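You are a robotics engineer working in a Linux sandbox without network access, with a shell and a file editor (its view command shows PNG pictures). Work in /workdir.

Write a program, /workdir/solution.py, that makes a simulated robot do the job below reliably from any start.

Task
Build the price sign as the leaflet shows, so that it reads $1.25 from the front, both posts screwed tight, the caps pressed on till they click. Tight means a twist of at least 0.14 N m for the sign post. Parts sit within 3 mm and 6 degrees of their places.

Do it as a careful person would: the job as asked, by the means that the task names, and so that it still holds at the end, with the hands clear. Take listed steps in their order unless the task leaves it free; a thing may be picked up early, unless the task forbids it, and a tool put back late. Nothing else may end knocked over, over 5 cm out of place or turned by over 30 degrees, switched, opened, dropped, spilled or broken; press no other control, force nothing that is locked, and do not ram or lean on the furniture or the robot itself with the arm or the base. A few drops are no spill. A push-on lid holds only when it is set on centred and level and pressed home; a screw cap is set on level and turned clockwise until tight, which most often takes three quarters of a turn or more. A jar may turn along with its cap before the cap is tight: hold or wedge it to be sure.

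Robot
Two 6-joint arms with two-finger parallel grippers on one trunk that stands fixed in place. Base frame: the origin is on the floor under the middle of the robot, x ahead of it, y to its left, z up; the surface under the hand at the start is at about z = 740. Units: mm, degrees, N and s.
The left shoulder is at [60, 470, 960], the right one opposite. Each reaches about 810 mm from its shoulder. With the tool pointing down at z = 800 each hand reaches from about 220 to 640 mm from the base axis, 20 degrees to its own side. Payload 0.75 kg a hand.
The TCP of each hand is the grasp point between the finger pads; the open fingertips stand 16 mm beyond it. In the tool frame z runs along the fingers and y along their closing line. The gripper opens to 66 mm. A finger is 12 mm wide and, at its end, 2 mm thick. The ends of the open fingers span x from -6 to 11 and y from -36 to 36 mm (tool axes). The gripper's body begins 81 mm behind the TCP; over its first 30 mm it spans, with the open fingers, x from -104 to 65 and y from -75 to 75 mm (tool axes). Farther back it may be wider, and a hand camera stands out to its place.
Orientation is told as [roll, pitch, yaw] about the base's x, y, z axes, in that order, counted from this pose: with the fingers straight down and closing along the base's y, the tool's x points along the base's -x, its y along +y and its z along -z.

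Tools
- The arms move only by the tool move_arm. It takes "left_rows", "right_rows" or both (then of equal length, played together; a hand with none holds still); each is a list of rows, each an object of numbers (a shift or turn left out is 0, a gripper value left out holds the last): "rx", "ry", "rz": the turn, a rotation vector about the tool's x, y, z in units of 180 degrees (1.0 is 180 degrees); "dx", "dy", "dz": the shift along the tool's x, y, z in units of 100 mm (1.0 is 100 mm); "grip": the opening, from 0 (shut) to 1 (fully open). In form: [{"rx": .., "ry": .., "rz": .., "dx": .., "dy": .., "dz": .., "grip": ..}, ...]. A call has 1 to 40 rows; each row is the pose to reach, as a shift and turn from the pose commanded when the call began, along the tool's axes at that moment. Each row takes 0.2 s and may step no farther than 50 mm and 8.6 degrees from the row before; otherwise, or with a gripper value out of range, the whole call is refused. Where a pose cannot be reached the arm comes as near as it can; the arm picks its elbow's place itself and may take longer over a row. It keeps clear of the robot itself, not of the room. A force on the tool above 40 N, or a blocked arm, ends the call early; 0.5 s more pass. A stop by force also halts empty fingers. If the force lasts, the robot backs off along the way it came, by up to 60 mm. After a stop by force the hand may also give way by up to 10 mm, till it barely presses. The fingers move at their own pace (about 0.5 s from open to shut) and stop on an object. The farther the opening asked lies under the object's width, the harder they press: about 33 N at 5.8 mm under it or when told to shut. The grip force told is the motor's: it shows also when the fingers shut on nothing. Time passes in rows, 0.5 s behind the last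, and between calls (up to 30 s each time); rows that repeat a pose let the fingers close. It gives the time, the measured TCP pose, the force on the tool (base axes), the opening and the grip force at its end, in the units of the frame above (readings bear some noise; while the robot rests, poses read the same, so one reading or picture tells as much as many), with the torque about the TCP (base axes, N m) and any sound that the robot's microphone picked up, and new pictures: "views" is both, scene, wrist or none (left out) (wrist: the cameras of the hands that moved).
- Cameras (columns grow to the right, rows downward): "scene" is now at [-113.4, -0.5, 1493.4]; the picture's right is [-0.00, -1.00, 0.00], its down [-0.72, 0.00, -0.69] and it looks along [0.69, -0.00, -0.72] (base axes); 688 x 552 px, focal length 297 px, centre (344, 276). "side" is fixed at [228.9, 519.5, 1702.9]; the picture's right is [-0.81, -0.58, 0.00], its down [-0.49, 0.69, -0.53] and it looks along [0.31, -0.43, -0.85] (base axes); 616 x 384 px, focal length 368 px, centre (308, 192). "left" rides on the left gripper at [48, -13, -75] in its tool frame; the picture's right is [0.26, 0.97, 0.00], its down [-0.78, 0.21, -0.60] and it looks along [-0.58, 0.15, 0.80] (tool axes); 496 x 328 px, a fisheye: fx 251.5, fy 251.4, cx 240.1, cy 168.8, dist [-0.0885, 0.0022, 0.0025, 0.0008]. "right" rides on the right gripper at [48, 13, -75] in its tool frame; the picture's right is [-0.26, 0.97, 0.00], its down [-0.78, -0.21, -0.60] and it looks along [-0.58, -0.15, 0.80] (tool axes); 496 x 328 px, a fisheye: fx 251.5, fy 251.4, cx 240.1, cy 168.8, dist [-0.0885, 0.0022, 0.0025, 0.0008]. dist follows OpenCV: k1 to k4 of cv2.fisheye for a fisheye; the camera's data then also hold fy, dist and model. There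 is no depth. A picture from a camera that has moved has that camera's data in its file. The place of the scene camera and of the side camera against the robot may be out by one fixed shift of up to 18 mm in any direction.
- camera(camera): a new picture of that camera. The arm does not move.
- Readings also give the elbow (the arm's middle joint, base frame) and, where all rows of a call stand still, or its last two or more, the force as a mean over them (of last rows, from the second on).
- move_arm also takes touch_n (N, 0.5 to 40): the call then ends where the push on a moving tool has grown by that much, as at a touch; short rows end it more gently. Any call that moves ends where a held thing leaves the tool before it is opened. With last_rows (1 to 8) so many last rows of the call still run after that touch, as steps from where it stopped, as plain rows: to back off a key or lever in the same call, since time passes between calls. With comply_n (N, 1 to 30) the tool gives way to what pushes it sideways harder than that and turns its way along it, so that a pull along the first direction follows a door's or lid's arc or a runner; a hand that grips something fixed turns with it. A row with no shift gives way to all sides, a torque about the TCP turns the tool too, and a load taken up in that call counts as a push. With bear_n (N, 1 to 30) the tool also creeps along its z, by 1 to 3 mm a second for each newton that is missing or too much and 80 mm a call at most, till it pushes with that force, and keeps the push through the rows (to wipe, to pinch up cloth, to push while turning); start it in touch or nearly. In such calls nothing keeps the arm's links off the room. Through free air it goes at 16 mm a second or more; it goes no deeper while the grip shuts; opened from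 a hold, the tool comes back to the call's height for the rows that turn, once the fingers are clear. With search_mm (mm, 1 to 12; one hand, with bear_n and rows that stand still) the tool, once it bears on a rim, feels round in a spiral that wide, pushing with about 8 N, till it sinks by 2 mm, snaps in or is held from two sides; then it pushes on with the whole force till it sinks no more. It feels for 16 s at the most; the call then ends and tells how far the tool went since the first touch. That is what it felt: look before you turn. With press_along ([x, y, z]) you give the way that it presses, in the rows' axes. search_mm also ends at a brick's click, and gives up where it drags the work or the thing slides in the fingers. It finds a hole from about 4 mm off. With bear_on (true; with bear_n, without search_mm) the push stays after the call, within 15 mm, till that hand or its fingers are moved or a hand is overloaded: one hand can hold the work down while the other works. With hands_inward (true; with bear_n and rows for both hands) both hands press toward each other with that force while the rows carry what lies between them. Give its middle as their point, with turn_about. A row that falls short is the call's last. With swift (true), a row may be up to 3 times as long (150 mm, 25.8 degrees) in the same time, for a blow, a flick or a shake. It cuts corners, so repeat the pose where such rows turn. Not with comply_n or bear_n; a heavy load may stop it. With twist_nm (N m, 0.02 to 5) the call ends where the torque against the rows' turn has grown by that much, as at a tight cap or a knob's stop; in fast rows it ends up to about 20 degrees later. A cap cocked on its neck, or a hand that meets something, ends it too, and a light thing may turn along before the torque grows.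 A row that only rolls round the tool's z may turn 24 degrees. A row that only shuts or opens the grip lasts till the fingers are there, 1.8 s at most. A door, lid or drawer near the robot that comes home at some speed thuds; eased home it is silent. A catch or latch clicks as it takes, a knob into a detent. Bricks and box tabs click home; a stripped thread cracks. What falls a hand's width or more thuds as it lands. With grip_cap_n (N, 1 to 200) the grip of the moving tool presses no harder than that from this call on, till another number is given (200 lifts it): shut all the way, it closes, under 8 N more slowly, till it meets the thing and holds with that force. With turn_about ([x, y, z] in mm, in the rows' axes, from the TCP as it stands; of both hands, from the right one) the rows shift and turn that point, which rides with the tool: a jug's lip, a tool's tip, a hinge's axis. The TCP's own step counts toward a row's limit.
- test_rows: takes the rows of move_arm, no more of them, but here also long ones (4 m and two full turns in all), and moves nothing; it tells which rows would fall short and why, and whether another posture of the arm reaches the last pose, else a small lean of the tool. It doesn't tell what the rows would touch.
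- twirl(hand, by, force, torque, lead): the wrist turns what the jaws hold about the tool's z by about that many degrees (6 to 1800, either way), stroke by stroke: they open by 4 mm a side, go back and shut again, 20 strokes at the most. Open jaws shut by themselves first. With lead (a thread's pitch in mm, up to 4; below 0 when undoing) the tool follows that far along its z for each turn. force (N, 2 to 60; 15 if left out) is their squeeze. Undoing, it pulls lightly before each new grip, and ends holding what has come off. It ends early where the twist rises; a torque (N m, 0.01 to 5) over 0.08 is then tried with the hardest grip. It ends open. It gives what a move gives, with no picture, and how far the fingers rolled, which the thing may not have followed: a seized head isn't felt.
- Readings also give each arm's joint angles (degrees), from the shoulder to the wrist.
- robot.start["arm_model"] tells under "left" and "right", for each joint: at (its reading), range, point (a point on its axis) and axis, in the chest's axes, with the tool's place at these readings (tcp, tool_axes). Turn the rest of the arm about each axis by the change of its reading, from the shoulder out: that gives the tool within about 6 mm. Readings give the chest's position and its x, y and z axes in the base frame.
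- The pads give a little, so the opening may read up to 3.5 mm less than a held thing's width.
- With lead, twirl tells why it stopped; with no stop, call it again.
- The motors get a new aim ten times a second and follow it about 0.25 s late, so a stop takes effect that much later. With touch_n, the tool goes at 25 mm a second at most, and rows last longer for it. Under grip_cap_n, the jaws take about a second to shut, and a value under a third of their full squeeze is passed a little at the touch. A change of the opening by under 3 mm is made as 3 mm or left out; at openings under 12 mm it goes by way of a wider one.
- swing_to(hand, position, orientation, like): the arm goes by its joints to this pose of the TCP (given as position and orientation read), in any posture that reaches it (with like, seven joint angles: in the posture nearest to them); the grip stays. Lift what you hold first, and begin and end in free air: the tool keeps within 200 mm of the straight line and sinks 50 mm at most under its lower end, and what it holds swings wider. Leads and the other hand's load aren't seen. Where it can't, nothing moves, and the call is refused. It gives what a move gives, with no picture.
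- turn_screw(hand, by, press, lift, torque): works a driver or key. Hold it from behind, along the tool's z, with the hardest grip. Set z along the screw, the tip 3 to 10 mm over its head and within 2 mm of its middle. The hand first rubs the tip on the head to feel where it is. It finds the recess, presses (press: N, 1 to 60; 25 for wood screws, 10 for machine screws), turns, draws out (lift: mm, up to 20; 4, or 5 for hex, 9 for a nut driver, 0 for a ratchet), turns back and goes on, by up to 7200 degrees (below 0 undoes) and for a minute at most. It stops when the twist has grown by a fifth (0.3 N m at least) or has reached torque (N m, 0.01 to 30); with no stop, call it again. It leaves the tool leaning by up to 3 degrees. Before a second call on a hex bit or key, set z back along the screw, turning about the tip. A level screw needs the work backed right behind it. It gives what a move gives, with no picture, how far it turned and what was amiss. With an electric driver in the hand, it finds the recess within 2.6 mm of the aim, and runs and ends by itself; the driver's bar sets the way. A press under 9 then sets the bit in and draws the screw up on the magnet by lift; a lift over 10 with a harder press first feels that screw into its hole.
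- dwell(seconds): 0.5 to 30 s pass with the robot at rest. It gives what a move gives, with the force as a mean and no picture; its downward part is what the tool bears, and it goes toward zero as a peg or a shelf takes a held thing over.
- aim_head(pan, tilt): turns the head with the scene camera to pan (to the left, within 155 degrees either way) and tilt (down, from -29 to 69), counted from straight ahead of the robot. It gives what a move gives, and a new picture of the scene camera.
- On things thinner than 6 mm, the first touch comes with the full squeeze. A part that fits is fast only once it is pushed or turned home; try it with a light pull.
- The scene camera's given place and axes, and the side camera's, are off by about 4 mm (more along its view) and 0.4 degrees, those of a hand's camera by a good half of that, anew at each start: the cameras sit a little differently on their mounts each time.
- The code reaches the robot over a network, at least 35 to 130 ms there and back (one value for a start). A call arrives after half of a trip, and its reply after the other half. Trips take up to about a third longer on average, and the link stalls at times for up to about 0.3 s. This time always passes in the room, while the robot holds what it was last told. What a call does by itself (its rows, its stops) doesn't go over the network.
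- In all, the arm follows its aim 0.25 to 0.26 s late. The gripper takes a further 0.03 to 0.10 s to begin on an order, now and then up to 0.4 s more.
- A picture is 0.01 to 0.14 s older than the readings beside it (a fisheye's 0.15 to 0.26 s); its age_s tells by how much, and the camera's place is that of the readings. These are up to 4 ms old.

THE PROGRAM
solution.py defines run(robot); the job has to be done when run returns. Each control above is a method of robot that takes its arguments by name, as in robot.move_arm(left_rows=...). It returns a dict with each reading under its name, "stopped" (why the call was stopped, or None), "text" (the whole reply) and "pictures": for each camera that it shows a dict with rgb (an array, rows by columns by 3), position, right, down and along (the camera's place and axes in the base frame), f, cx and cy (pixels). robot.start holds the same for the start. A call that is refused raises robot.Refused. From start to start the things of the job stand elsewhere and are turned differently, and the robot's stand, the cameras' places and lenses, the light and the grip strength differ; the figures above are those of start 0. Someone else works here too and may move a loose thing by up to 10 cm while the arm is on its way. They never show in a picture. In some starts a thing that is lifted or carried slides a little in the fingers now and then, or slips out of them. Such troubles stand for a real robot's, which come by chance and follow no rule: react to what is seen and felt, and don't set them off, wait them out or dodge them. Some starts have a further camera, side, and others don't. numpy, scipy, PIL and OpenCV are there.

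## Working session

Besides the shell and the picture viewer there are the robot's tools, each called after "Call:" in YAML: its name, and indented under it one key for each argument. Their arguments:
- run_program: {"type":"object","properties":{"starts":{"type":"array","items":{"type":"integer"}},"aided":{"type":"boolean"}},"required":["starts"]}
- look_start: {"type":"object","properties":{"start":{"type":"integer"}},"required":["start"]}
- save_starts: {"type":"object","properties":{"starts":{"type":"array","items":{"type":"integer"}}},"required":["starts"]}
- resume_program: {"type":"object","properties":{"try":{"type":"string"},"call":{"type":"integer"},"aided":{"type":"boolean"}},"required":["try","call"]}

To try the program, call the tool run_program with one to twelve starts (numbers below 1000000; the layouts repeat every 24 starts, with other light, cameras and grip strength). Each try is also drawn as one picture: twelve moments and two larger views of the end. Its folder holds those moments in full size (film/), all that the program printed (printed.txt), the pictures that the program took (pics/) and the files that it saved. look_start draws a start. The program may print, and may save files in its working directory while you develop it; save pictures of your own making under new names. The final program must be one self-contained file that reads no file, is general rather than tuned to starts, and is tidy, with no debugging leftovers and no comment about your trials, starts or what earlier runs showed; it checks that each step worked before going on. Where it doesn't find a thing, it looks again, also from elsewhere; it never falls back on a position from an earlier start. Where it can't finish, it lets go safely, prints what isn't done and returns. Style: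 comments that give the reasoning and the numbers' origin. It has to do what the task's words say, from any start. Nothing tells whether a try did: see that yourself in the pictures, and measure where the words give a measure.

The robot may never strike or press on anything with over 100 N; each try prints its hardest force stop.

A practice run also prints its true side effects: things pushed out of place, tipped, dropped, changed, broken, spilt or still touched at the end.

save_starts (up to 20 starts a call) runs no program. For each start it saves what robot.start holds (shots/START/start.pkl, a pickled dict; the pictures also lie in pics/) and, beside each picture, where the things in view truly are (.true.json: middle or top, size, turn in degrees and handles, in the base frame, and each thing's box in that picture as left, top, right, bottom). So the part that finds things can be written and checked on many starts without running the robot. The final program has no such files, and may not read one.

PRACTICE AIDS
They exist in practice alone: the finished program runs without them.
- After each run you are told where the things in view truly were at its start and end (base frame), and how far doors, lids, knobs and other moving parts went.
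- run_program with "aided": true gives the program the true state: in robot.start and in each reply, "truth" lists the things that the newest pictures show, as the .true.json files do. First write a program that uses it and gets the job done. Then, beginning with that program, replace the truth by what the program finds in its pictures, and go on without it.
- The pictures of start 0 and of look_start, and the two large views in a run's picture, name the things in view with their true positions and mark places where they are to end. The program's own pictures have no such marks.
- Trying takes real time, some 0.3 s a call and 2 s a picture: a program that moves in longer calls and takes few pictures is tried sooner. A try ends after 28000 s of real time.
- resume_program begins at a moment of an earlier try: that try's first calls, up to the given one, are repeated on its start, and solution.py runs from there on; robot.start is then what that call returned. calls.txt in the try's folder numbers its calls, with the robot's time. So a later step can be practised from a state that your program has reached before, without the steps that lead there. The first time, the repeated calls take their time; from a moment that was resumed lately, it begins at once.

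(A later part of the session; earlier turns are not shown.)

```bash
cd /workdir && cat src/h_room.py src/j_handling.py
```

```text
# ---------------------------------------------------------------------------
# The room: what is in the way, free paths, and looking.
# ---------------------------------------------------------------------------

# The robot's own deck, the wall on the left, and the leaflets that lean back behind the kit.
FIXTURES = [(Shape().block((-400, 185), (-700, 700), (600, 835), 60), pose()),
            (Shape().block((-400, 1100), (725, 800), (600, 1600), 200), pose()),
            (Shape().solid([(x, y, z) for x, z in ((748, TABLE), (1000, TABLE), (880, 1015), (1000, 1015))
                            for y in (-280, 400)], 60), pose())]
NEIGHBOUR_KIT = Shape().block((270, 1000), (-330, 330), (0, 150), 60)  # in the tile rack's frame
POST_SURROUND = Shape().pillar(0, 0, 40, 0, POST_TOP + 10)
REST = {hand: joints(hand, pose((265, -ROLL_SIGN[hand] * 430, 1040), tool_axes())) for hand in HANDS}


class Room(Rig):
    def __init__(self, robot):
        super().__init__(robot)
        self.bodies = []

    def add(self, kind, place, sigma, parent=None):
        self.bodies.append(self.belief.add(Body(kind, place, parent), sigma))
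        return self.bodies[-1]

    def all(self, *kinds):
        return [body for body in self.bodies if body.kind in kinds]

    def obstacles(self, arm, skip=(), wary=False, other_arm=True):
        """What the arm must not touch. Wary, it gives the standing posts, which tip easily, a wide berth."""
        found = FIXTURES + [(NEIGHBOUR_KIT, rack.pose) for rack in self.all("rack")]
        for body in self.bodies:
            if body not in skip and not body.rides_on(arm) and (other_arm or not body.rides_on(self.other(arm))):
                loose_post = wary and body.kind == "post" and body.parent is None
                found.append((POST_SURROUND if loose_post else body.shape, body.pose))
        return found + self.other(arm).solids() if other_arm else found

    def room(self, arm, q, obstacles, far, opening=None, load=True):
        """The clearance of the arm, and of what it holds, in a posture."""
        solids = arm.solids(q, opening)
        if load and arm.held is not None:
            solids.append((arm.held.shape, arm.pose_at(q) @ arm.held.place))
        return clearance(solids, obstacles, min(far, above_table(solids)))

    def free(self, arm, path, obstacles, margin, ends):
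        """Whether a path of postures keeps the margin; over its ends it may be as tight as they are."""
        tools = [forward(arm.hand, q) for q in path]
        travel = np.cumsum([length((B - A)[:2, 3]) + 2 * length(gap(A, B)[3:]) for A, B in zip(tools[:1] + tools, tools)])
        needed = np.minimum(margin, np.minimum(ends[0] + 0.1 * travel, ends[1] + 0.1 * (travel[-1] - travel)) - 2)
        order = sorted(range(len(path)), key=lambda i: i % 4)
        return all(self.room(arm, path[i], obstacles, margin) >= needed[i] for i in order)

    def route(self, arm, goal, wary):
        """Postures from here to the goal, by way of postures that lift the hand as little as will do."""
        obstacles, margin = self.obstacles(arm, wary=wary), 35 if wary else 14
        ends = [self.room(arm, q, obstacles, margin) for q in (arm.q, goal)]
        if wary and min(ends) < 0:
            obstacles = self.obstacles(arm)
            ends = [self.room(arm, q, obstacles, margin) for q in (arm.q, goal)]
        lifts = (0, 40, 80, 130, 190, 260)
        starts, goals = ({lift: raised(arm.hand, q, lift) for lift in lifts} for q in (arm.q, goal))
        for first, second in sorted(itertools.product(lifts, lifts), key=sum):
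            if starts[first] is not None and goals[second] is not None:
                path = joint_line(arm.hand, [arm.q, starts[first], goals[second], goal])
                if self.free(arm, path, obstacles, margin, ends):
                    return path[1:]
        return None

    def travel(self, arm, goal, opening=None, onward=0.0):
        """Goes to a posture or a true tool pose by a free path. The other arm gives way, also for
        the stretch that the tool is to go onward from there."""
        q = arm.aim(goal) if np.ndim(goal) == 2 else goal
        if reserve(q) < -6 or q is None:
            raise Stuck("a pose is out of the %s arm's reach" % arm.hand)
        self.make_room(arm, [q, joints(arm.hand, forward(arm.hand, q) @ pose((0, 0, onward)))])
        path = self.route(arm, q, True)
        if path is None:
            self.withdraw(self.other(arm))
            path = self.route(arm, q, True) or self.route(arm, q, False)
        if path is None:
            raise Stuck("no free path for the %s arm" % arm.hand)
        stopped = self.follow(arm, path, 150 if arm.held else 200, opening)
        if stopped:
            raise Stuck("the %s arm was stopped: %s" % (arm.hand, stopped))

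    def make_room(self, arm, postures):
        other = self.other(arm)
        if any(clearance(arm.solids(q, FULL_OPENING), other.solids(), 40) < 40 for q in postures if q is not None):
            self.withdraw(other)

    def withdraw(self, arm):
        if np.abs(arm.q - REST[arm.hand]).max() < 5:
            return
        path = self.route(arm, REST[arm.hand], True) or self.route(arm, REST[arm.hand], False)
        if path is None or self.follow(arm, path, 200):
            raise Stuck("the %s arm could not withdraw" % arm.hand)

    def picture(self, arm):
        view = View(self.robot.camera(camera=arm.hand)["pictures"][arm.hand])
        mask_fingers(view, arm.camera.place, arm.opening)
        return view

    def hiders(self, camera, body):
        found = [(other.shape, other.pose) for other in self.bodies if other is not body and not other.lost]
        for arm in self.arms.values():
            if arm is not camera.parent:
                found += [solid for solid in arm.solids() if solid[0] is not LENS_SOLID]
        return found + FIXTURES[:1]

    def look(self, *arms):
        """Takes a picture with each of these hands and fits all that they show.
        Gives for each body in view the best share of its outline that was found."""
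        self.call("dwell", seconds=0.5)
        shares = {}
        for arm, view in [(arm, self.picture(arm)) for arm in arms]:
            for body, share in self.study(view, arm.camera).items():
                shares[body] = max(share, shares.get(body, 0.0))
        return shares

    def study(self, view, camera, far=480):
        back, shares = inverse(camera.pose), {}
        near = [body for body in self.bodies if not body.lost and length((back @ body.pose)[:3, 3]) < far]
        # Large, plain things first: once they have placed the camera, small ones are not mistaken.
        for body in sorted(near, key=lambda body: FITTING_ORDER.index(body.kind)):
            share = self.belief.fit(view, camera, body, self.hiders(camera, body))
            if share is not None:
                shares[body] = share
        return shares

    def calibrate_camera(self, arm):
        """The open fingers show how the camera sits on the hand."""
        view = View(self.robot.camera(camera=arm.hand)["pictures"][arm.hand])
        fingers = Shape()
        fingers.edges = np.vstack([FINGER_OUTLINE[side].edges + np.eye(14)[1] * side * arm.opening / 2
                                   for side in (-1, 1)])
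        hand = self.belief.add(Body("fingers", pose(), arm), np.zeros(6))
        self.belief.fit(view, arm.camera, hand, [], fingers)


FITTING_ORDER = ["base", "rack", "stand", "header card", "tile rail", "grooved rail", "foot card", "tile",
                 "point tile", "cap", "post"]


def above_table(solids):
    return min(np.min(shape.skin @ T[2, :3]) + T[2, 3] for shape, T in solids) - TABLE


def raised(hand, q, by):
    """The posture with the tool so much higher, and drawn in as far as the arm's reach requires."""
    T = forward(hand, q)
    inward = unit((SHOULDER[hand] - T[:3, 3] + T[:3, 2] * WRIST_TO_TCP) * (1, 1, 0))
    for share in (0, 0.25, 0.5, 1):
        lifted = joints(hand, shifted(T, by * (UP + share * inward))) if by else q
        if lifted is not None and reserve(lifted) >= min(0, reserve(q)) and np.abs(lifted - q).max() < 100:
            return lifted
    return None


def joint_line(hand, corners):
    path = [corners[0]]
    for a, b in zip(corners, corners[1:]):
        span = np.abs(b - a) @ (9, 9, 7, 2.5, 3.5, 1.8)  # about how many mm the hand's far points move
        if span > 1e-6:
            path += list(np.linspace(a, b, int(span / 22) + 2)[1:])
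    return path if len(path) > 1 else path * 2


# ---------------------------------------------------------------------------
# Handling: choosing a grip that serves at both ends of a move, taking, and setting down.
# ---------------------------------------------------------------------------

PAD_MIDDLE, FINGERTIP = 3.0, 17.0  # x of the pads' middle and z of their ends, in the tool's frame
ROUND = ("post", "cap")
COMPASS = range(0, 360, 30)


class Grip:
    """The tool's pose in a part's frame: point lies between the pads, depth mm from the TCP toward the tips."""

    def __init__(self, point, yaw, pitch, depth, width, gape, cost, lean=0.0):
        self.point, self.yaw, self.pitch, self.width, self.cost = np.array(point, float), yaw, pitch, width, cost
        self.opening = width + gape
        self.place = pose(point, tool_axes(yaw, pitch)) @ pose((-PAD_MIDDLE, 0, -depth))
        # Leaning is for the approach alone; the shutting fingers set the part square again.
        self.approach = pose(point, tool_axes(yaw, pitch) @ rot_x(lean)) @ pose((-PAD_MIDDLE, 0, -depth))


def rail_grips():
    return [Grip((x, 0, 11), yaw, pitch, depth, 21, 20, abs(x) / 30 + abs(pitch) / 25 + (pitch < 0) + depth / 3)
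            for x in (0, -20, 20, -50, 50, -80, 80) for yaw in (0, 180)
            for pitch in (0, 15, 30, 45, 58, -15, -30, -45) for depth in (9, 12)]


def tile_grips(width):
    """By the edges from the front: only a tool that points forward reaches the rack's back row."""
    return [Grip((0, 0, 66), 90, pitch, 10.5, width, 11, abs(pitch - 44) / 6) for pitch in (32, 38, 44, 50)]


def card_grips(height, xs):
    return [Grip((x, 0, height), yaw, pitch, 8, 4, 18, abs(x) / 20 + abs(pitch) / 15 + abs(lean) / 3, lean)
            for x in xs for yaw in (0, 180) for pitch in (0, 15, 30, -15, -30) for lean in (0, -4, 4, -7, 7)]


GRIPS = {
    # Upright, the post's axis is the wrist's, so that a roll of the wrist screws it in.
    "post": [Grip((2, 0, 93) @ rot_z(-yaw) * (-1, -1, 1), yaw, 0, 0, 12.6, 26, 0) for yaw in COMPASS]
    + [Grip((0, 0, 78), yaw, pitch, 4, 12.6, 26, 1 + abs(pitch) / 30 + (pitch < 0))
       for yaw in COMPASS for pitch in (25, 45, 60, 75, -45, -60, -75)],
    "cap": [Grip((0, 0, 7), yaw, pitch, depth, 20, 20, pitch / 15 + depth / 3)
            for yaw in COMPASS for pitch in (0, 15, 30, 45) for depth in (12, 14)],
    "tile rail": rail_grips(),
    "grooved rail": rail_grips(),
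    "tile": tile_grips(36),
    "point tile": tile_grips(20),
    "header card": card_grips(71, (0, -20, 20)),
    "foot card": card_grips(38, (0,)),
}


class Errand:
    """Where a part is to go: poses that are equally good, the height of the straight way down to them,
    the hands that may bring it, and the grips that suit."""

    def __init__(self, places, rise, hands=HANDS, suits=lambda grip: True, play=8.0):
        self.places, self.rise, self.hands, self.suits, self.play = places, rise, hands, suits, play


def spun(kind, place):
    """The poses in which a part looks the same."""
    turns = COMPASS if kind in ROUND else (0, 180) if kind.endswith("rail") else (0,)
    return [place @ pose(R=rot_z(angle)) for angle in turns]


def stand_off(shape, grip):
    """How far back along its fingers the tool must be to have them 20 mm clear of the part."""
    points = carry(inverse(grip.place), shape.skin)
    return FINGERTIP + 20 - min(points[np.abs(points[:, 0]) < 25, 2].min(), 0)


def footprint(body):
    """Points of a thing's outline on the table."""
    return carry(body.pose, body.shape.skin)[:, :2]


class Handling(Room):
    def ease(self, arm, tools, obstacles, opening):
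        """How comfortable these tool poses are (larger is better), or None if one is not possible."""
        postures = []
        for T in tools:
            postures.append(arm.aim(T, 1))
            if reserve(postures[-1]) < 0 or np.abs(postures[-1] - postures[0]).max() > 70:
                return None
        room = 16.0
        for q in postures:
            solids = arm.solids(q, opening)
            if above_table(solids[:2]) < 1.2 or above_table(solids[2:]) < 10:
                return None
            # The fingers' place is known best, so they may come closest.
            room = min(room, clearance(solids[2:], obstacles, room + 4) - 4, clearance(solids[:2], obstacles, room))
            if room < 1.0:
                return None
        return room / 5 + min(20, *map(reserve, postures)) / 6

    def ease_of_taking(self, arm, part, place, grip):
        tool = place @ grip.approach
        tools = [tool, tool @ pose((0, 0, -stand_off(part.shape, grip))), shifted(tool, 25 * UP)]
        return self.ease(arm, tools, self.obstacles(arm, [part], other_arm=False), grip.opening)

    def easiest_place(self, arm, part, grip, errand):
        obstacles, best = self.obstacles(arm, [part], other_arm=False), (None, None)
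        for place in errand.places:
            tool = place @ grip.place
            tools = [tool, shifted(tool, errand.rise * UP), tool @ pose((0, 0, -stand_off(part.shape, grip) + 15))]
            ease = self.ease(arm, tools, obstacles, grip.width + errand.play)
            if ease is not None:
                # Of equally easy poses the one that leaves the wrist near the middle of its range.
                ease -= abs(joints(arm.hand, tool @ pose((0, 0, -3)))[5]) / 200 if part.kind in ROUND else 0
                best = max(best, (ease, place), key=lambda pair: -99 if pair[0] is None else pair[0])
        return best

    def takings(self, part, place, errand, most):
        """The best few (score, arm, grip) with which the part can be taken from a place."""
        found = []
        for grip in sorted(filter(errand.suits, GRIPS[part.kind]), key=lambda grip: grip.cost):
            if len(found) >= most and grip.cost > 6.6 - sorted(score for score, _, _ in found)[-most]:
                break  # no ease can make up for this cost
            for hand in errand.hands:
                ease = self.ease_of_taking(self.arms[hand], part, place, grip)
                if ease is not None:
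                    roll = joints(hand, place @ grip.approach @ pose((0, 0, -6)))
                    found.append((ease - grip.cost - (0 if roll is None else abs(roll[5]) / 150), self.arms[hand], grip))
        return sorted(found, key=lambda item: -item[0])

    def choose(self, part, errand, takings, tries=4):
        """The (arm, grip, place) that is best over both ends, or None."""
        found = []
        for score, arm, grip in takings:
            ease, place = self.easiest_place(arm, part, grip, errand)
            if ease is not None:
                found.append((score + ease, arm, grip, place))
                if len(found) >= tries:
                    break
        return max(found, key=lambda item: item[0])[1:] if found else None

    def spots(self, part, keep_clear, toward):
        """Free places on the table, those nearest to a point first."""
        others = [footprint(body) for body in self.bodies if body is not part and body.parent is None]
        taken = cKDTree(np.vstack(others + [keep_clear]))
        yaws = (0,) if part.kind in ROUND else range(-90, 90, 15)
        grid = itertools.product(range(240, 580, 20), range(-360, 620, 20), yaws)
        outline, berth = part.shape.skin[part.shape.skin[:, 2] == 0][::3], 55 if part.kind in ROUND else 28
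        for x, y, yaw in sorted(grid, key=lambda spot: length(spot[:2] - np.array(toward))):
            points = carry(standing(x, y, yaw), outline)[:, :2]
            if points[:, 0].min() > 215 and points[:, 1].min() > -400 and taken.query(points)[0].min() > berth:
                yield standing(x, y, yaw)

    def relocate(self, part, keep_clear, toward, then=None):
        """Sets a part down near a point, if possible where it can be taken for the errand that follows."""
        takings = self.takings(part, part.pose, Errand([], 0), 12)[:30]
        fallback = None
        for spot in itertools.islice(self.spots(part, keep_clear, toward), 60):
            step = self.choose(part, Errand(spun(part.kind, spot), 30, play=20), takings, 2)
            fallback = fallback or step
            if step and (then is None or self.choose(part, then, self.takings(part, spot, then, 2), 1)):
                break
        else:
            step = fallback
        if step is None:
            raise Stuck("the %s cannot be moved from where it is" % part.kind)
        arm, grip, place = step
        self.take(arm, part, grip)
        self.set_down(arm, grip, place)

    def fetch(self, part, errand, keep_clear, toward):
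        """Takes a part in a grip that suits the errand, if need be after setting it down within reach."""
        for _ in range(3):
            step = self.choose(part, errand, self.takings(part, part.pose, errand, 4))
            if step:
                self.take(step[0], part, step[1])
                return step
            self.relocate(part, keep_clear, toward, errand)
        raise Stuck("no grip on the %s suits" % part.kind)

    def steer(self, arm, goal, within, tries=4):
        """Small moves until the tool is within so many mm of goal(), which a look may have changed."""
        for _ in range(tries):
            miss = gap(arm.pose, goal())
            if length(miss[:3]) < within and length(miss[3:]) < max(0.5, within):
                break
            self.slide(arm, goal(), 40)

    def confirm(self, part, *arms):
        if self.look(*arms).get(part, 0.0) < 0.45:
            part.lost = True
            raise Stuck("the %s is not where it was" % part.kind)

    def close_in(self, arm, part, grip):
        """Brings the open fingers round a part, looking twice on the way."""
        away = stand_off(part.shape, grip)

        def goal(back=0.0):
            return part.pose @ grip.approach @ pose((0, 0, -back))

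        self.travel(arm, goal(away + 15), FULL_OPENING, away + 15)
        self.confirm(part, arm)
        self.slide(arm, goal(away - 12), 70, grip.opening)
        self.confirm(part, arm)
        self.steer(arm, lambda: goal(away - 12), 2.0, 2)
        if self.slide(arm, goal(), 50):
            raise Stuck("the fingers ran into something at the %s" % part.kind)
        self.steer(arm, goal, 1.2, 2)

    def clasp(self, arm, grip, what):
        self.grip(arm, 0)
        if not grip.width - 3.5 < arm.opening < grip.width + 2:
            raise Stuck("the fingers shut to %.1f mm on the %s" % (arm.opening, what))

    def take(self, arm, part, grip):
        self.close_in(arm, part, grip)
        self.clasp(arm, grip, part.kind)
        self.belief.attach(part, arm, sigmas(1.0, 2.0))
        arm.held = part
        self.square_up(arm, grip)
        self.slide(arm, shifted(arm.pose, 25 * UP), 50)
        self.check_hold(arm)

    def square_up(self, arm, grip):
        """The pads have centred the part and turned its faces to theirs."""
        part = arm.held
        seat = part.place @ grip.place
        ideal = pose((seat[0, 3], 0, seat[2, 3]), rot_y(turn_of(seat[:3, :3])[1])) @ inverse(grip.place)
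        spread = transfer(inverse(grip.place))
        self.belief.put(part, arm, ideal, np.zeros(6))
        self.belief.spread[part.slots, part.slots] = spread @ np.diag(sigmas((1.2, 0.4, 1.2), (0.7, 2.0, 0.7)) ** 2) @ spread.T

    def check_hold(self, arm, *eyes):
        self.confirm(arm.held, arm, *eyes)

    def tool_for(self, arm, place):
        """The tool's pose that brings the held part to a place."""
        return place @ inverse(arm.held.place)

    def let_go(self, arm, opening, parent=None, sigma=sigmas(1.0, 1.0)):
        part, arm.held = arm.held, None
        self.grip(arm, opening)
        self.belief.attach(part, parent, sigma)

    def back_off(self, arm, by):
        for share in (1.0, 0.7, 0.4):
            path = self.line(arm, arm.pose @ pose((0, 0, -by * share)))
            if path:
                return self.follow(arm, path, 80)

    def set_down(self, arm, grip, place):
        part = arm.held
        self.travel(arm, self.tool_for(arm, shifted(place, 25 * UP)))
        self.check_hold(arm)
        self.slide(arm, self.tool_for(arm, shifted(place, 5 * UP)), 50)
        self.slide(arm, self.tool_for(arm, shifted(place, -1.5 * UP)), 25, touch_n=15)
        self.let_go(arm, grip.opening)
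        self.lay(part, part.pose, 1.5)
        self.back_off(arm, stand_off(part.shape, grip))
        self.confirm(part, arm)

    def lay(self, part, near, sigma):
        """The part stands on the table, about at near."""
        self.belief.put(part, None, standing(near[0, 3], near[1, 3], yaw_of(near)),
                        sigmas((sigma + 2, sigma + 2, 0.1), (0.05, 0.05, 0 if part.kind in ROUND else sigma)))
```

```bash
cd /workdir && cat src/k_site.py src/l_fitting.py src/m_build.py
```

```text
# ---------------------------------------------------------------------------
# Bringing the base to where both arms can work on it. It is too wide for the fingers,
# so it is slid over the table by its studs.
# ---------------------------------------------------------------------------

# The left arm must stand upright over both studs, and the right one must face the slots.
SITE = (370.0, 135.0, -28.0)
STUDS = np.array([(-STUD_X, STUD_Y), (STUD_X, STUD_Y)])
BASE_HALF = np.array([132.0, 47.5])
FRICTION_RADIUS = 110.0  # of the base on the table; it decides how the base swings behind a stud
SLIDING_FORCE = 9.0
REGRIP_COST, CLEARING_COST = 200.0, 700.0  # in mm of sliding


def on_base(states, points):
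    """Where points of the base lie for each of its states (x, y, yaw)."""
    c, s = np.cos(np.radians(states[:, 2:3])), np.sin(np.radians(states[:, 2:3]))
    x, y = np.asarray(points, float).T
    return np.stack([states[:, 0:1] + c * x - s * y, states[:, 1:2] + s * x + c * y], -1)


def from_base(states, points):
    """For each state of the base, how far each point lies from it."""
    c, s = np.cos(np.radians(states[:, 2:3])), np.sin(np.radians(states[:, 2:3]))
    x, y = points[:, 0] - states[:, 0:1], points[:, 1] - states[:, 1:2]
    return np.hypot(np.maximum(np.abs(c * x + s * y) - BASE_HALF[0], 0),
                    np.maximum(np.abs(c * y - s * x) - BASE_HALF[1], 0))


BASE_CORNERS = BASE_HALF * [(1, 1), (1, -1), (-1, -1), (-1, 1)]


def site_reserve(states):
    """By how many mm a state of the base is within what the later steps need."""
    left = 572 - length(on_base(states, STUDS) - SHOULDER["left"][:2]).max(1)
    wrists = on_base(states, [(x, STUD_Y - 141) for x in SLOT_X[::4]])  # the right one's, pitched by 45 degrees
    right = 578 - length(wrists - SHOULDER["right"][:2]).max(1)
    deck = on_base(states, BASE_CORNERS)[..., 0].min(1) - 200
    return np.min([left, right, deck, 2 * (20 - np.abs(wrap(states[:, 2] - SITE[2])))], 0)


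def slides():
    """Short pulls at either stud: the stud, the pull's length, and, in the base's frame,
    the base's step (x, y, yaw) and the force that it takes (x, y)."""
    found = []
    for stud, reach, angle in itertools.product((0, 1), (24.0, 9.0), np.radians(COMPASS)):
        across = np.array([-STUDS[stud, 1], STUDS[stud, 0]])
        pull = reach * np.array([np.cos(angle), np.sin(angle)])
        # Dry friction: the base turns by the pull's moment over the friction radius squared.
        force = np.linalg.solve(np.eye(2) + np.outer(across, across) / FRICTION_RADIUS ** 2, pull)
        yaw = np.degrees(across @ force / FRICTION_RADIUS ** 2)
        found.append((stud, reach, *(STUDS[stud] + pull - rot_z(yaw)[:2, :2] @ STUDS[stud]), yaw,
                      *(SLIDING_FORCE * force / np.hypot(length(force), across @ force / FRICTION_RADIUS))))
    return np.array(found)


SLIDES = slides()


def plan_slide(start, fixed, loose, barred):
    """A* over the base's states. loose lists (points, berth, is tall) of things that can be cleared away;
    no stud can be taken near the points in barred. Gives the states, the slides between them,
    and the indices of the things in the way."""
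    steps, first = SLIDES, np.array([start])
    berths = [min(berth, from_base(first, points).min() - 2) for points, berth, _ in loose]
    wall = min(12, from_base(first, fixed).min() - 2)
    deck = min(205, on_base(first, BASE_CORNERS)[..., 0].min() - 2)
    site = on_base(np.array([SITE]), STUDS)
    nodes = np.zeros((1000000, 9))  # x, y, yaw, stud, things hit (bits), cost, parent, is a goal, last slide
    nodes[0], count = (*start, -1, 0, 0, -1, 0, 0), 1
    cheapest = np.full((100, 100, 72, 2), np.inf)  # for cells of 10 mm and 5 degrees
    waiting, guesses = np.array([0]), np.zeros(1)
    while len(waiting) and count < len(nodes) - 300 * len(steps):
        order = np.argsort(guesses)
        now = min(300, np.sum(guesses <= guesses[order[0]] + 25))
        batch, waiting, guesses = waiting[order[:now]], waiting[order[now:]], guesses[order[now:]]
        if nodes[batch, 7].any():
            way = [nodes[batch[nodes[batch, 7] > 0][0]]]
            while way[0][6] >= 0:
                way.insert(0, nodes[int(way[0][6])])
            way = np.array(way)
            return way[:, :3], steps[way[1:, 8].astype(int)], [i for i in range(len(loose)) if int(way[-1, 4]) >> i & 1]
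        old, step = np.repeat(nodes[batch], len(steps), 0), np.tile(steps, (len(batch), 1))
        new = np.c_[on_base(nodes[batch], steps[:, 2:4]).reshape(-1, 2), old[:, 2] + step[:, 4], step[:, 0], old[:, 4:6],
                    np.repeat(batch, len(steps)), 0 * old[:, 0], np.tile(np.arange(len(steps)), len(batch))]
        held = np.where(step[:, :1] == 0, *on_base(new, STUDS).swapaxes(0, 1))
        reach = np.min([length(held - SHOULDER[hand][:2]) for hand in HANDS], 0)
        # The fingers have to be set anew for another stud, and also where the force takes another line.
        change = 1 - np.abs(np.sum(unit(step[:, 5:]) * unit(steps[old[:, 8].astype(int), 5:]), 1))
        new[:, 5] += (step[:, 1] * (1 + np.maximum(reach - 570, 0) / 60) + 2
                      + REGRIP_COST * np.where(old[:, 3] == step[:, 0], 0.6 * np.sqrt(np.abs(change)), 1))
        cells = np.ravel_multi_index(np.round(new[:, :4] / (10, 10, 5, 1)).astype(int).T, cheapest.shape, "wrap")
        corners = on_base(new, BASE_CORNERS)[..., 0]
        keep = ((new[:, 5] < cheapest.flat[cells] - 10) & (reach < 700) & (held[:, 0] > 245) & (corners.min(1) > deck)
                & (corners.max(1) < 740))
        for point in barred:
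            keep &= (old[:, 3] == step[:, 0]) | (length(held - point) > 60)
        keep[keep] = from_base(new[keep], fixed).min(1) > wall
        new, held, cells = new[keep], held[keep], cells[keep]
        studs, goal, hit = on_base(new, STUDS), site_reserve(new) > 9, new[:, 4].astype(int)
        for i, (points, berth, tall) in enumerate(loose):
            near = from_base(new, points).min(1) < np.where(goal, berth + 6, berths[i])
            if tall:  # in the way of the hand as well
                near |= np.where(goal, length(studs - points.mean(0)).min(1), length(held - points.mean(0))) < 80
            new[:, 5] += CLEARING_COST * (near & (hit >> i & 1 == 0))
            hit |= near.astype(int) << i
        new[:, 4], new[:, 7] = hit, goal
        order = np.argsort(new[:, 5])
        order = order[np.unique(cells[order], return_index=True)[1]]
        order = order[new[order, 5] < cheapest.flat[cells[order]] - 10]
        cheapest.flat[cells[order]] = new[order, 5]
        new, fresh = new[order], count + np.arange(len(order))
        nodes[fresh], count = new, count + len(order)
        # A degree of turn takes about 4 mm of pull.
        ahead = np.maximum(1.3 * (length(studs[order] - site).max(1) - 25), 4.5 * (np.abs(wrap(new[:, 2] - SITE[2])) - 15))
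        waiting, guesses = np.r_[waiting, fresh], np.r_[guesses, new[:, 5] + np.maximum(ahead, 0)]
    raise Stuck("the base has no way to its working place")


def thinned(points, cell=14.0):
    return points[np.unique(np.round(points / cell), axis=0, return_index=True)[1]]


def state_of(body):
    return np.array([*body.pose[:2, 3], yaw_of(body.pose)])


class Siting(Handling):
    def place_base(self, base):
        barred, swept = [], footprint(base)
        for _ in range(30):
            loose = [body for body in self.bodies if body.parent is None and body.kind in GRIPS]
            things = [(thinned(footprint(body)), 24 if body.kind == "post" else 14, body.kind == "post") for body in loose]
            start = state_of(base)
            if site_reserve(start[None])[0] > 0:
                return
            fixed = thinned(np.vstack([footprint(body) for body in self.all("rack", "stand")]), 25)
            studs = on_base(start[None], STUDS)[0]
            if barred and all(length(stud - barred).min() < 36 for stud in studs):
                # Neither stud can be got at, and only the posts are tall enough to be the reason.
                barred = []
                self.clear_away(min(self.all("post"), key=lambda post: length(studs - post.pose[:2, 3]).min()), swept)
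                continue
            states, steps, hit = plan_slide(start, fixed, things, barred)
            swept = thinned(on_base(states, base.shape.skin[:, :2]).reshape(-1, 2))
            if hit:
                self.clear_away(min((loose[i] for i in hit), key=lambda body: body.kind != "post"), swept)
            elif not self.pull(base, states, steps):
                barred.append(studs[int(steps[0, 0])])
        raise Stuck("the base does not come to its working place")

    def clear_away(self, part, swept):
        self.relocate(part, swept, (380, 400) if part.kind in ROUND else (300, -20))

    def stud_grip(self, base, places, steps):
        """The (number of steps, arm, grip) that gets the base farthest."""
        options = []
        for arm, yaw, pitch in itertools.product(self.arms.values(), range(0, 360, 15), (0, 20, 35, 48)):
            grip = Grip((*STUDS[int(steps[0, 0])], 25.5 + pitch / 40), yaw, pitch, 9 + pitch / 30, 7.6, 24, pitch / 20)
            # Pulled along the pads rather than across them, the stud creeps by up to 13 % of the way.
            along = np.abs(steps[:, 5:] @ rot_z(yaw)[:2, 0]) / SLIDING_FORCE
            creep = np.cumsum(steps[:, 1] * 0.13 * np.maximum(along - 0.35, 0.03) / 0.55)
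            path = [joints(arm.hand, places[0] @ grip.place)]
            for place in places[1:1 + np.sum(creep < 4)]:
                q = joints(arm.hand, place @ grip.place)
                if min(reserve(q), reserve(path[0])) < 4 or np.abs(q - path[-1]).max() > 45:
                    break
                path.append(q)
            if len(path) > 1:
                options.append((len(path) - grip.cost / 3 - creep[len(path) - 2] / 3 - abs(path[0][5]) / 300, path, arm, grip))
        best = (-99.0, 0, None, None)
        for score, path, arm, grip in sorted(options, key=lambda option: -option[0]):
            if score > best[0] and self.ease_of_taking(arm, base, base.pose, grip) is not None:
                obstacles = self.obstacles(arm, [base], other_arm=False)
                free = np.argmax([self.room(arm, q, obstacles, 12, 8) < 10 for q in path[1:]] + [True])
                if free and score + 1 + free - len(path) > best[0]:
                    best = (score + 1 + free - len(path), free, arm, grip)
        return best[1:]

    def pull(self, base, states, steps):
        """Slides the base through as many of the states as one grip on a stud allows."""
        other = (steps[:, 0] != steps[0, 0]) | (np.abs(states[1:, 2] - states[0, 2]) > 75)
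        steps = steps[:np.argmax(np.r_[other, True])]
        places = [standing(*state) for state in states[:len(steps) + 1]]
        count, arm, grip = self.stud_grip(base, places, steps)
        if arm is None:
            return False
        self.make_room(arm, [joints(arm.hand, place @ grip.place) for place in places[:count + 1]])
        self.close_in(arm, base, grip)
        self.clasp(arm, grip, "stud")
        seat, now = inverse(base.pose) @ arm.pose, base.pose @ inverse(places[0])
        effort, stopped = 1.0, None
        for i in list(range(count)) + [count - 1]:
            goal = now @ places[i + 1] @ seat
            q, force = arm.aim(goal), places[i][:3, :2] @ steps[i, 5:]
            stopped = q is None or self.follow(arm, [q], 70, push=effort * force)
            if stopped:
                break
            # The force is only known roughly: go by how far the hand is left behind.
            strain = give(arm.hand, q, force) / np.sqrt(SOFTNESS)
            effort = np.clip(effort + 0.7 * ((q - arm.q) / np.sqrt(SOFTNESS)) @ strain / (strain @ strain), 0.3, 1.8)
        self.relax(arm)
        self.grip(arm, grip.opening)
        self.lay(base, arm.pose @ inverse(seat), 6.0)
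        self.back_off(arm, 70)
        self.grip(arm, FULL_OPENING)
        self.confirm(base, arm)
        return True


# ---------------------------------------------------------------------------
# Fitting a held part into its seat, watched by both hands' cameras.
# ---------------------------------------------------------------------------

class Seat:
    """A part's place on the thing that carries it. It begins to enter so many mm above that place."""

    def __init__(self, parent, point, entry):
        self.parent, self.place, self.entry = parent, pose(point), entry

    def pose(self, height=0.0):
        return self.parent.pose @ self.place @ pose(UP * height)

    def miss(self, part):
        return gap(self.pose(), part.pose)

    def spin_like(self, place):
        self.place = self.place @ pose(R=rot_z(30 * round(yaw_of(inverse(self.pose()) @ place) / 30)))


# Where a watching hand has the thing that it watches, in its tool's frame: ahead of the open fingers.
WATCHED_AT = ((25, 0, 80), (15, 0, 115), (0, 0, 160), (-25, 0, 75))


class Fitting(Siting):
    def watch(self, worker, tools, point):
        """Stations the free hand where its camera sees a point across the working hand's line of sight."""
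        arm = self.other(worker)
        busy = [solid for T in tools for solid in worker.solids(worker.aim(T, 1), FULL_OPENING)]
        sight = unit(point - (tools[0] @ worker.camera.place)[:3, 3])
        screens = busy + [(body.shape, body.pose) for body in self.bodies if body is not worker.held]
        stations = [arm.q] + [arm.aim(pose(point, tool_axes(yaw, pitch)) @ pose(np.negative(at)), 1)
                              for yaw in range(0, 360, 15) for pitch in (20, 35, 50, 62) for at in WATCHED_AT]

        def worth(q):
            camera = arm.pose_at(q) @ arm.camera.place
            ray = point - camera[:3, 3]
            if unit(ray) @ camera[:3, 2] < 0.8:
                return 0.0
            # It should look down a little, to see the rims of holes; staying put saves a move.
            return (length(np.cross(sight, unit(ray))) * ramp(-unit(ray)[2], -0.2, 0.4) / length(ray)
                    * (1.4 if q is arm.q else 1))

        obstacles = self.obstacles(arm, other_arm=False)
        for q in sorted((q for q in stations if reserve(q) > 3), key=worth, reverse=True)[:120]:
            eye = (arm.pose_at(q) @ arm.camera.place)[:3, 3]
            near = point + 16 * unit(eye - point)
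            if (self.room(arm, q, obstacles, 25) < 25 or clearance(arm.solids(q), busy, 30) < 30
                    or any(shape.hides(carry(inverse(T), eye), carry(inverse(T), [near]), 2)[0] for shape, T in screens)):
                continue
            if q is arm.q:
                return
            path = self.route(arm, q, True)
            if path:
                if self.follow(arm, path, 200, FULL_OPENING):
                    raise Stuck("the %s arm was stopped on its way" % arm.hand)
                return
        self.make_room(worker, [worker.aim(T, 1) for T in tools])

    def bring(self, arm, seat, watched=(0, 0, 0)):
        """Carries the held part to just above its seat; watched is the point of it that the other hand looks at."""
        obstacles = self.obstacles(arm, other_arm=False)
        for height in (22, 40, 60, 78):
            if clearance([(arm.held.shape, seat.pose(seat.entry + height))], obstacles, 12) >= 12:
                break
        self.travel(arm, self.tool_for(arm, seat.pose(seat.entry + height)), onward=height)
        self.watch(arm, [self.tool_for(arm, seat.pose(height)) for height in (seat.entry + 10, 0)],
                   carry(seat.pose(seat.entry), watched))
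        self.check_hold(arm, self.other(arm))
        self.slide(arm, self.tool_for(arm, seat.pose(seat.entry + 6)), 50)

    def enter(self, arm, seat, rim, depth, lean=pose()):
        """Lowers the held part past the rim that is so high above its place, to so many mm below that."""
        part = arm.held

        def goal(height):
            return self.tool_for(arm, seat.pose(rim + height) @ lean)

        for attempt in range(6):
            self.check_hold(arm, self.other(arm))
            self.steer(arm, lambda: goal(2.5), 0.5, 3)
            self.slide(arm, goal(-depth), 25)
            if (seat.miss(part) - gap(pose(), lean))[2] < rim - depth / 2:
                return
            self.slide(arm, goal(3.5), 40)
        raise Stuck("the %s does not go in" % part.kind)

    def inspect(self, part, seat, *eyes):
        """Looks how a part sits that has been let go in its seat."""
        self.belief.put(part, seat.parent, seat.place, sigmas((0.6, 0.6, 3.0), (1.5, 1.5, 1.0)))
        self.confirm(part, *eyes)
        return seat.miss(part)

    def press(self, arm, force):
        """Pushes straight down where the hand is, harder and harder, until a click is heard."""
        q = arm.q.copy()
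        for newtons in np.arange(6, force + 1, 6):
            stopped = self.follow(arm, [q], 50, push=-newtons * UP)
            self.play(arm, [arm.command] * 2)
            if stopped or self.clicks:
                break
        self.relax(arm)


# ---------------------------------------------------------------------------
# The leaflet's steps.
# ---------------------------------------------------------------------------

POST_SEAT, POST_LOOSE = 16.2, 5.1  # the foot's height when screwed down, and how much higher it stands before
TILE_SLOT_DEPTH, CARD_SLOT_DEPTH = 12.0, 11.0
ROLL_FROM, ROLL_TO = 160.0, -164.0  # the left wrist's range for a clockwise stroke


class Building(Fitting):
    def fetch_for(self, part, seat, errand):
        arm, grip, place = self.fetch(part, errand, self.kept_clear(), PARKING[part.kind in ROUND])
        seat.spin_like(place)
        return arm, grip

    def kept_clear(self):
        return footprint(self.base)

    def roll(self, arm, to, **options):
        """Rolls the wrist alone to a joint angle. Gives the degrees by which it is held back."""
        by = ROLL_SIGN[arm.hand] * (to - arm.q[5])
        count = int(abs(by) / 22) + 1
        self.play(arm, [arm.command @ pose(R=rot_z(by * (i + 1) / count)) for i in range(count)], **options)
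        return abs(gap(forward(arm.hand, arm.q), arm.command)[5])

    def wound_back(self, arm, tool):
        """The same tool pose, rolled to the start of a stroke."""
        return tool @ pose(R=rot_z(ROLL_SIGN[arm.hand] * (ROLL_FROM - arm.aim(tool)[5])))

    def mount_post(self, post, x):
        seat = Seat(self.base, (x, STUD_Y, POST_SEAT), STUD_TOP - POST_SEAT)
        errand = Errand(spun("post", seat.pose(POST_LOOSE)), 35, ("left",), lambda grip: grip.pitch == 0)
        arm, grip = self.fetch_for(post, seat, errand)
        tool = self.tool_for(arm, seat.pose(seat.entry))
        seat.place = seat.place @ pose(R=rot_z(yaw_of(self.wound_back(arm, tool)) - yaw_of(tool)))
        self.bring(arm, seat)
        self.enter(arm, seat, seat.entry, seat.entry - POST_LOOSE + 1)
        self.screw_down(arm, post, seat, grip)

    def screw_down(self, arm, post, seat, grip):
        for _ in range(8):
            self.roll(arm, ROLL_TO + 10, twist_nm=0.1)
            # A free post holds the wrist back by 0.45 degrees, one that slips in the pads by 1.4.
            seated = self.roll(arm, max(arm.q[5] - 12, ROLL_TO)) > 0.95
            self.relax(arm)
            height = seat.miss(post)[2]
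            arm.held = None
            self.grip(arm, grip.opening)
            self.belief.put(post, self.base, seat.place @ pose(UP * height), sigmas((0.2, 0.2, 1.0), (0.2, 0.2, 0)))
            if seated:
                self.back_off(arm, 80)
                return
            self.roll(arm, ROLL_FROM)
            self.confirm(post, arm, self.other(arm))
            self.steer(arm, lambda: post.pose @ grip.place, 1.0, 2)
            self.clasp(arm, grip, "post")
            self.belief.attach(post, arm)
            arm.held = post
        raise Stuck("the post does not screw down")

    def tighten(self, post):
        """The pads slip on the post's middle at about the twist that is asked; on its foot they bear twice that."""
        options = []
        for arm, yaw, pitch in itertools.product(self.arms.values(), range(0, 360, 15), (45, 52, 59)):
            grip = Grip((0, 0, 24), yaw, pitch, 3, 26, 22, 0)
            tools = [post.pose @ pose(R=rot_z(-angle)) @ grip.place for angle in (0, 20, 40)]
            ease = self.ease(arm, tools, self.obstacles(arm, [post], other_arm=False), grip.opening)
            if ease is not None and self.ease_of_taking(arm, post, post.pose, grip) is not None:
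                options.append((ease - abs(arm.aim(tools[1], 1)[3]) / 40, arm, grip))
        if not options:
            raise Stuck("no hand reaches the post's foot")
        _, arm, grip = max(options, key=lambda option: option[0])
        self.close_in(arm, post, grip)
        self.clasp(arm, grip, "post's foot")
        seat = inverse(post.pose) @ arm.pose
        for angles in ((5, 10), (15, 20), (25, 30), (35, 40)):
            self.follow(arm, [arm.aim(post.pose @ pose(R=rot_z(-angle)) @ seat) for angle in angles], 80, twist_nm=3)
        self.relax(arm)
        self.grip(arm, grip.opening)
        self.back_off(arm, 65)

    def hang_rail(self, rail):
        low = rail.kind == "tile rail"
        rest = POST_FOOT if low else POST_SHOULDER
        seat = Seat(self.base, (0, STUD_Y, POST_SEAT + rest), POST_TOP - rest)
        errand = Errand(spun(rail.kind, seat.pose()), seat.entry + 25, suits=lambda grip: abs(grip.point[0]) <= 20)
        arm, grip = self.fetch_for(rail, seat, errand)
        # The holding hand's camera sees the end that the fingers point away from it; the other hand takes this one.
        self.bring(arm, seat, (STUD_X * np.sign(grip.place[0, 0]), 0, 0))
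        self.enter(arm, seat, seat.entry, 8)
        if low:
            shoulder = POST_SHOULDER - POST_FOOT
            self.slide(arm, self.tool_for(arm, seat.pose(shoulder + 4)), 40)
            self.enter(arm, seat, shoulder, 8)
        self.slide(arm, self.tool_for(arm, seat.pose(-2)), 40)
        self.leave(arm, grip.opening, 45)
        return self.inspect(rail, Seat(self.base, seat.place[:3, 3], 0), arm, self.other(arm))

    def leave(self, arm, opening, back):
        self.relax(arm)
        self.let_go(arm, opening)
        self.back_off(arm, back)

    def slot_tile(self, tile, x):
        rail = self.all("tile rail")[0]
        seat = Seat(rail, (x, 0, 20 - TILE_SLOT_DEPTH), TILE_SLOT_DEPTH)
        errand = Errand([seat.pose(seat.entry + 8)], 15, ("right",), play=0)
        arm, grip = self.fetch_for(tile, seat, errand)
        self.bring(arm, seat)
        self.enter(arm, seat, seat.entry, 6, pose(R=rot_y(4)))
        self.leave(arm, grip.width + 4, 35)
        return self.inspect(tile, seat, arm, self.other(arm))


PARKING = {True: (380, 400), False: (300, -20)}
```

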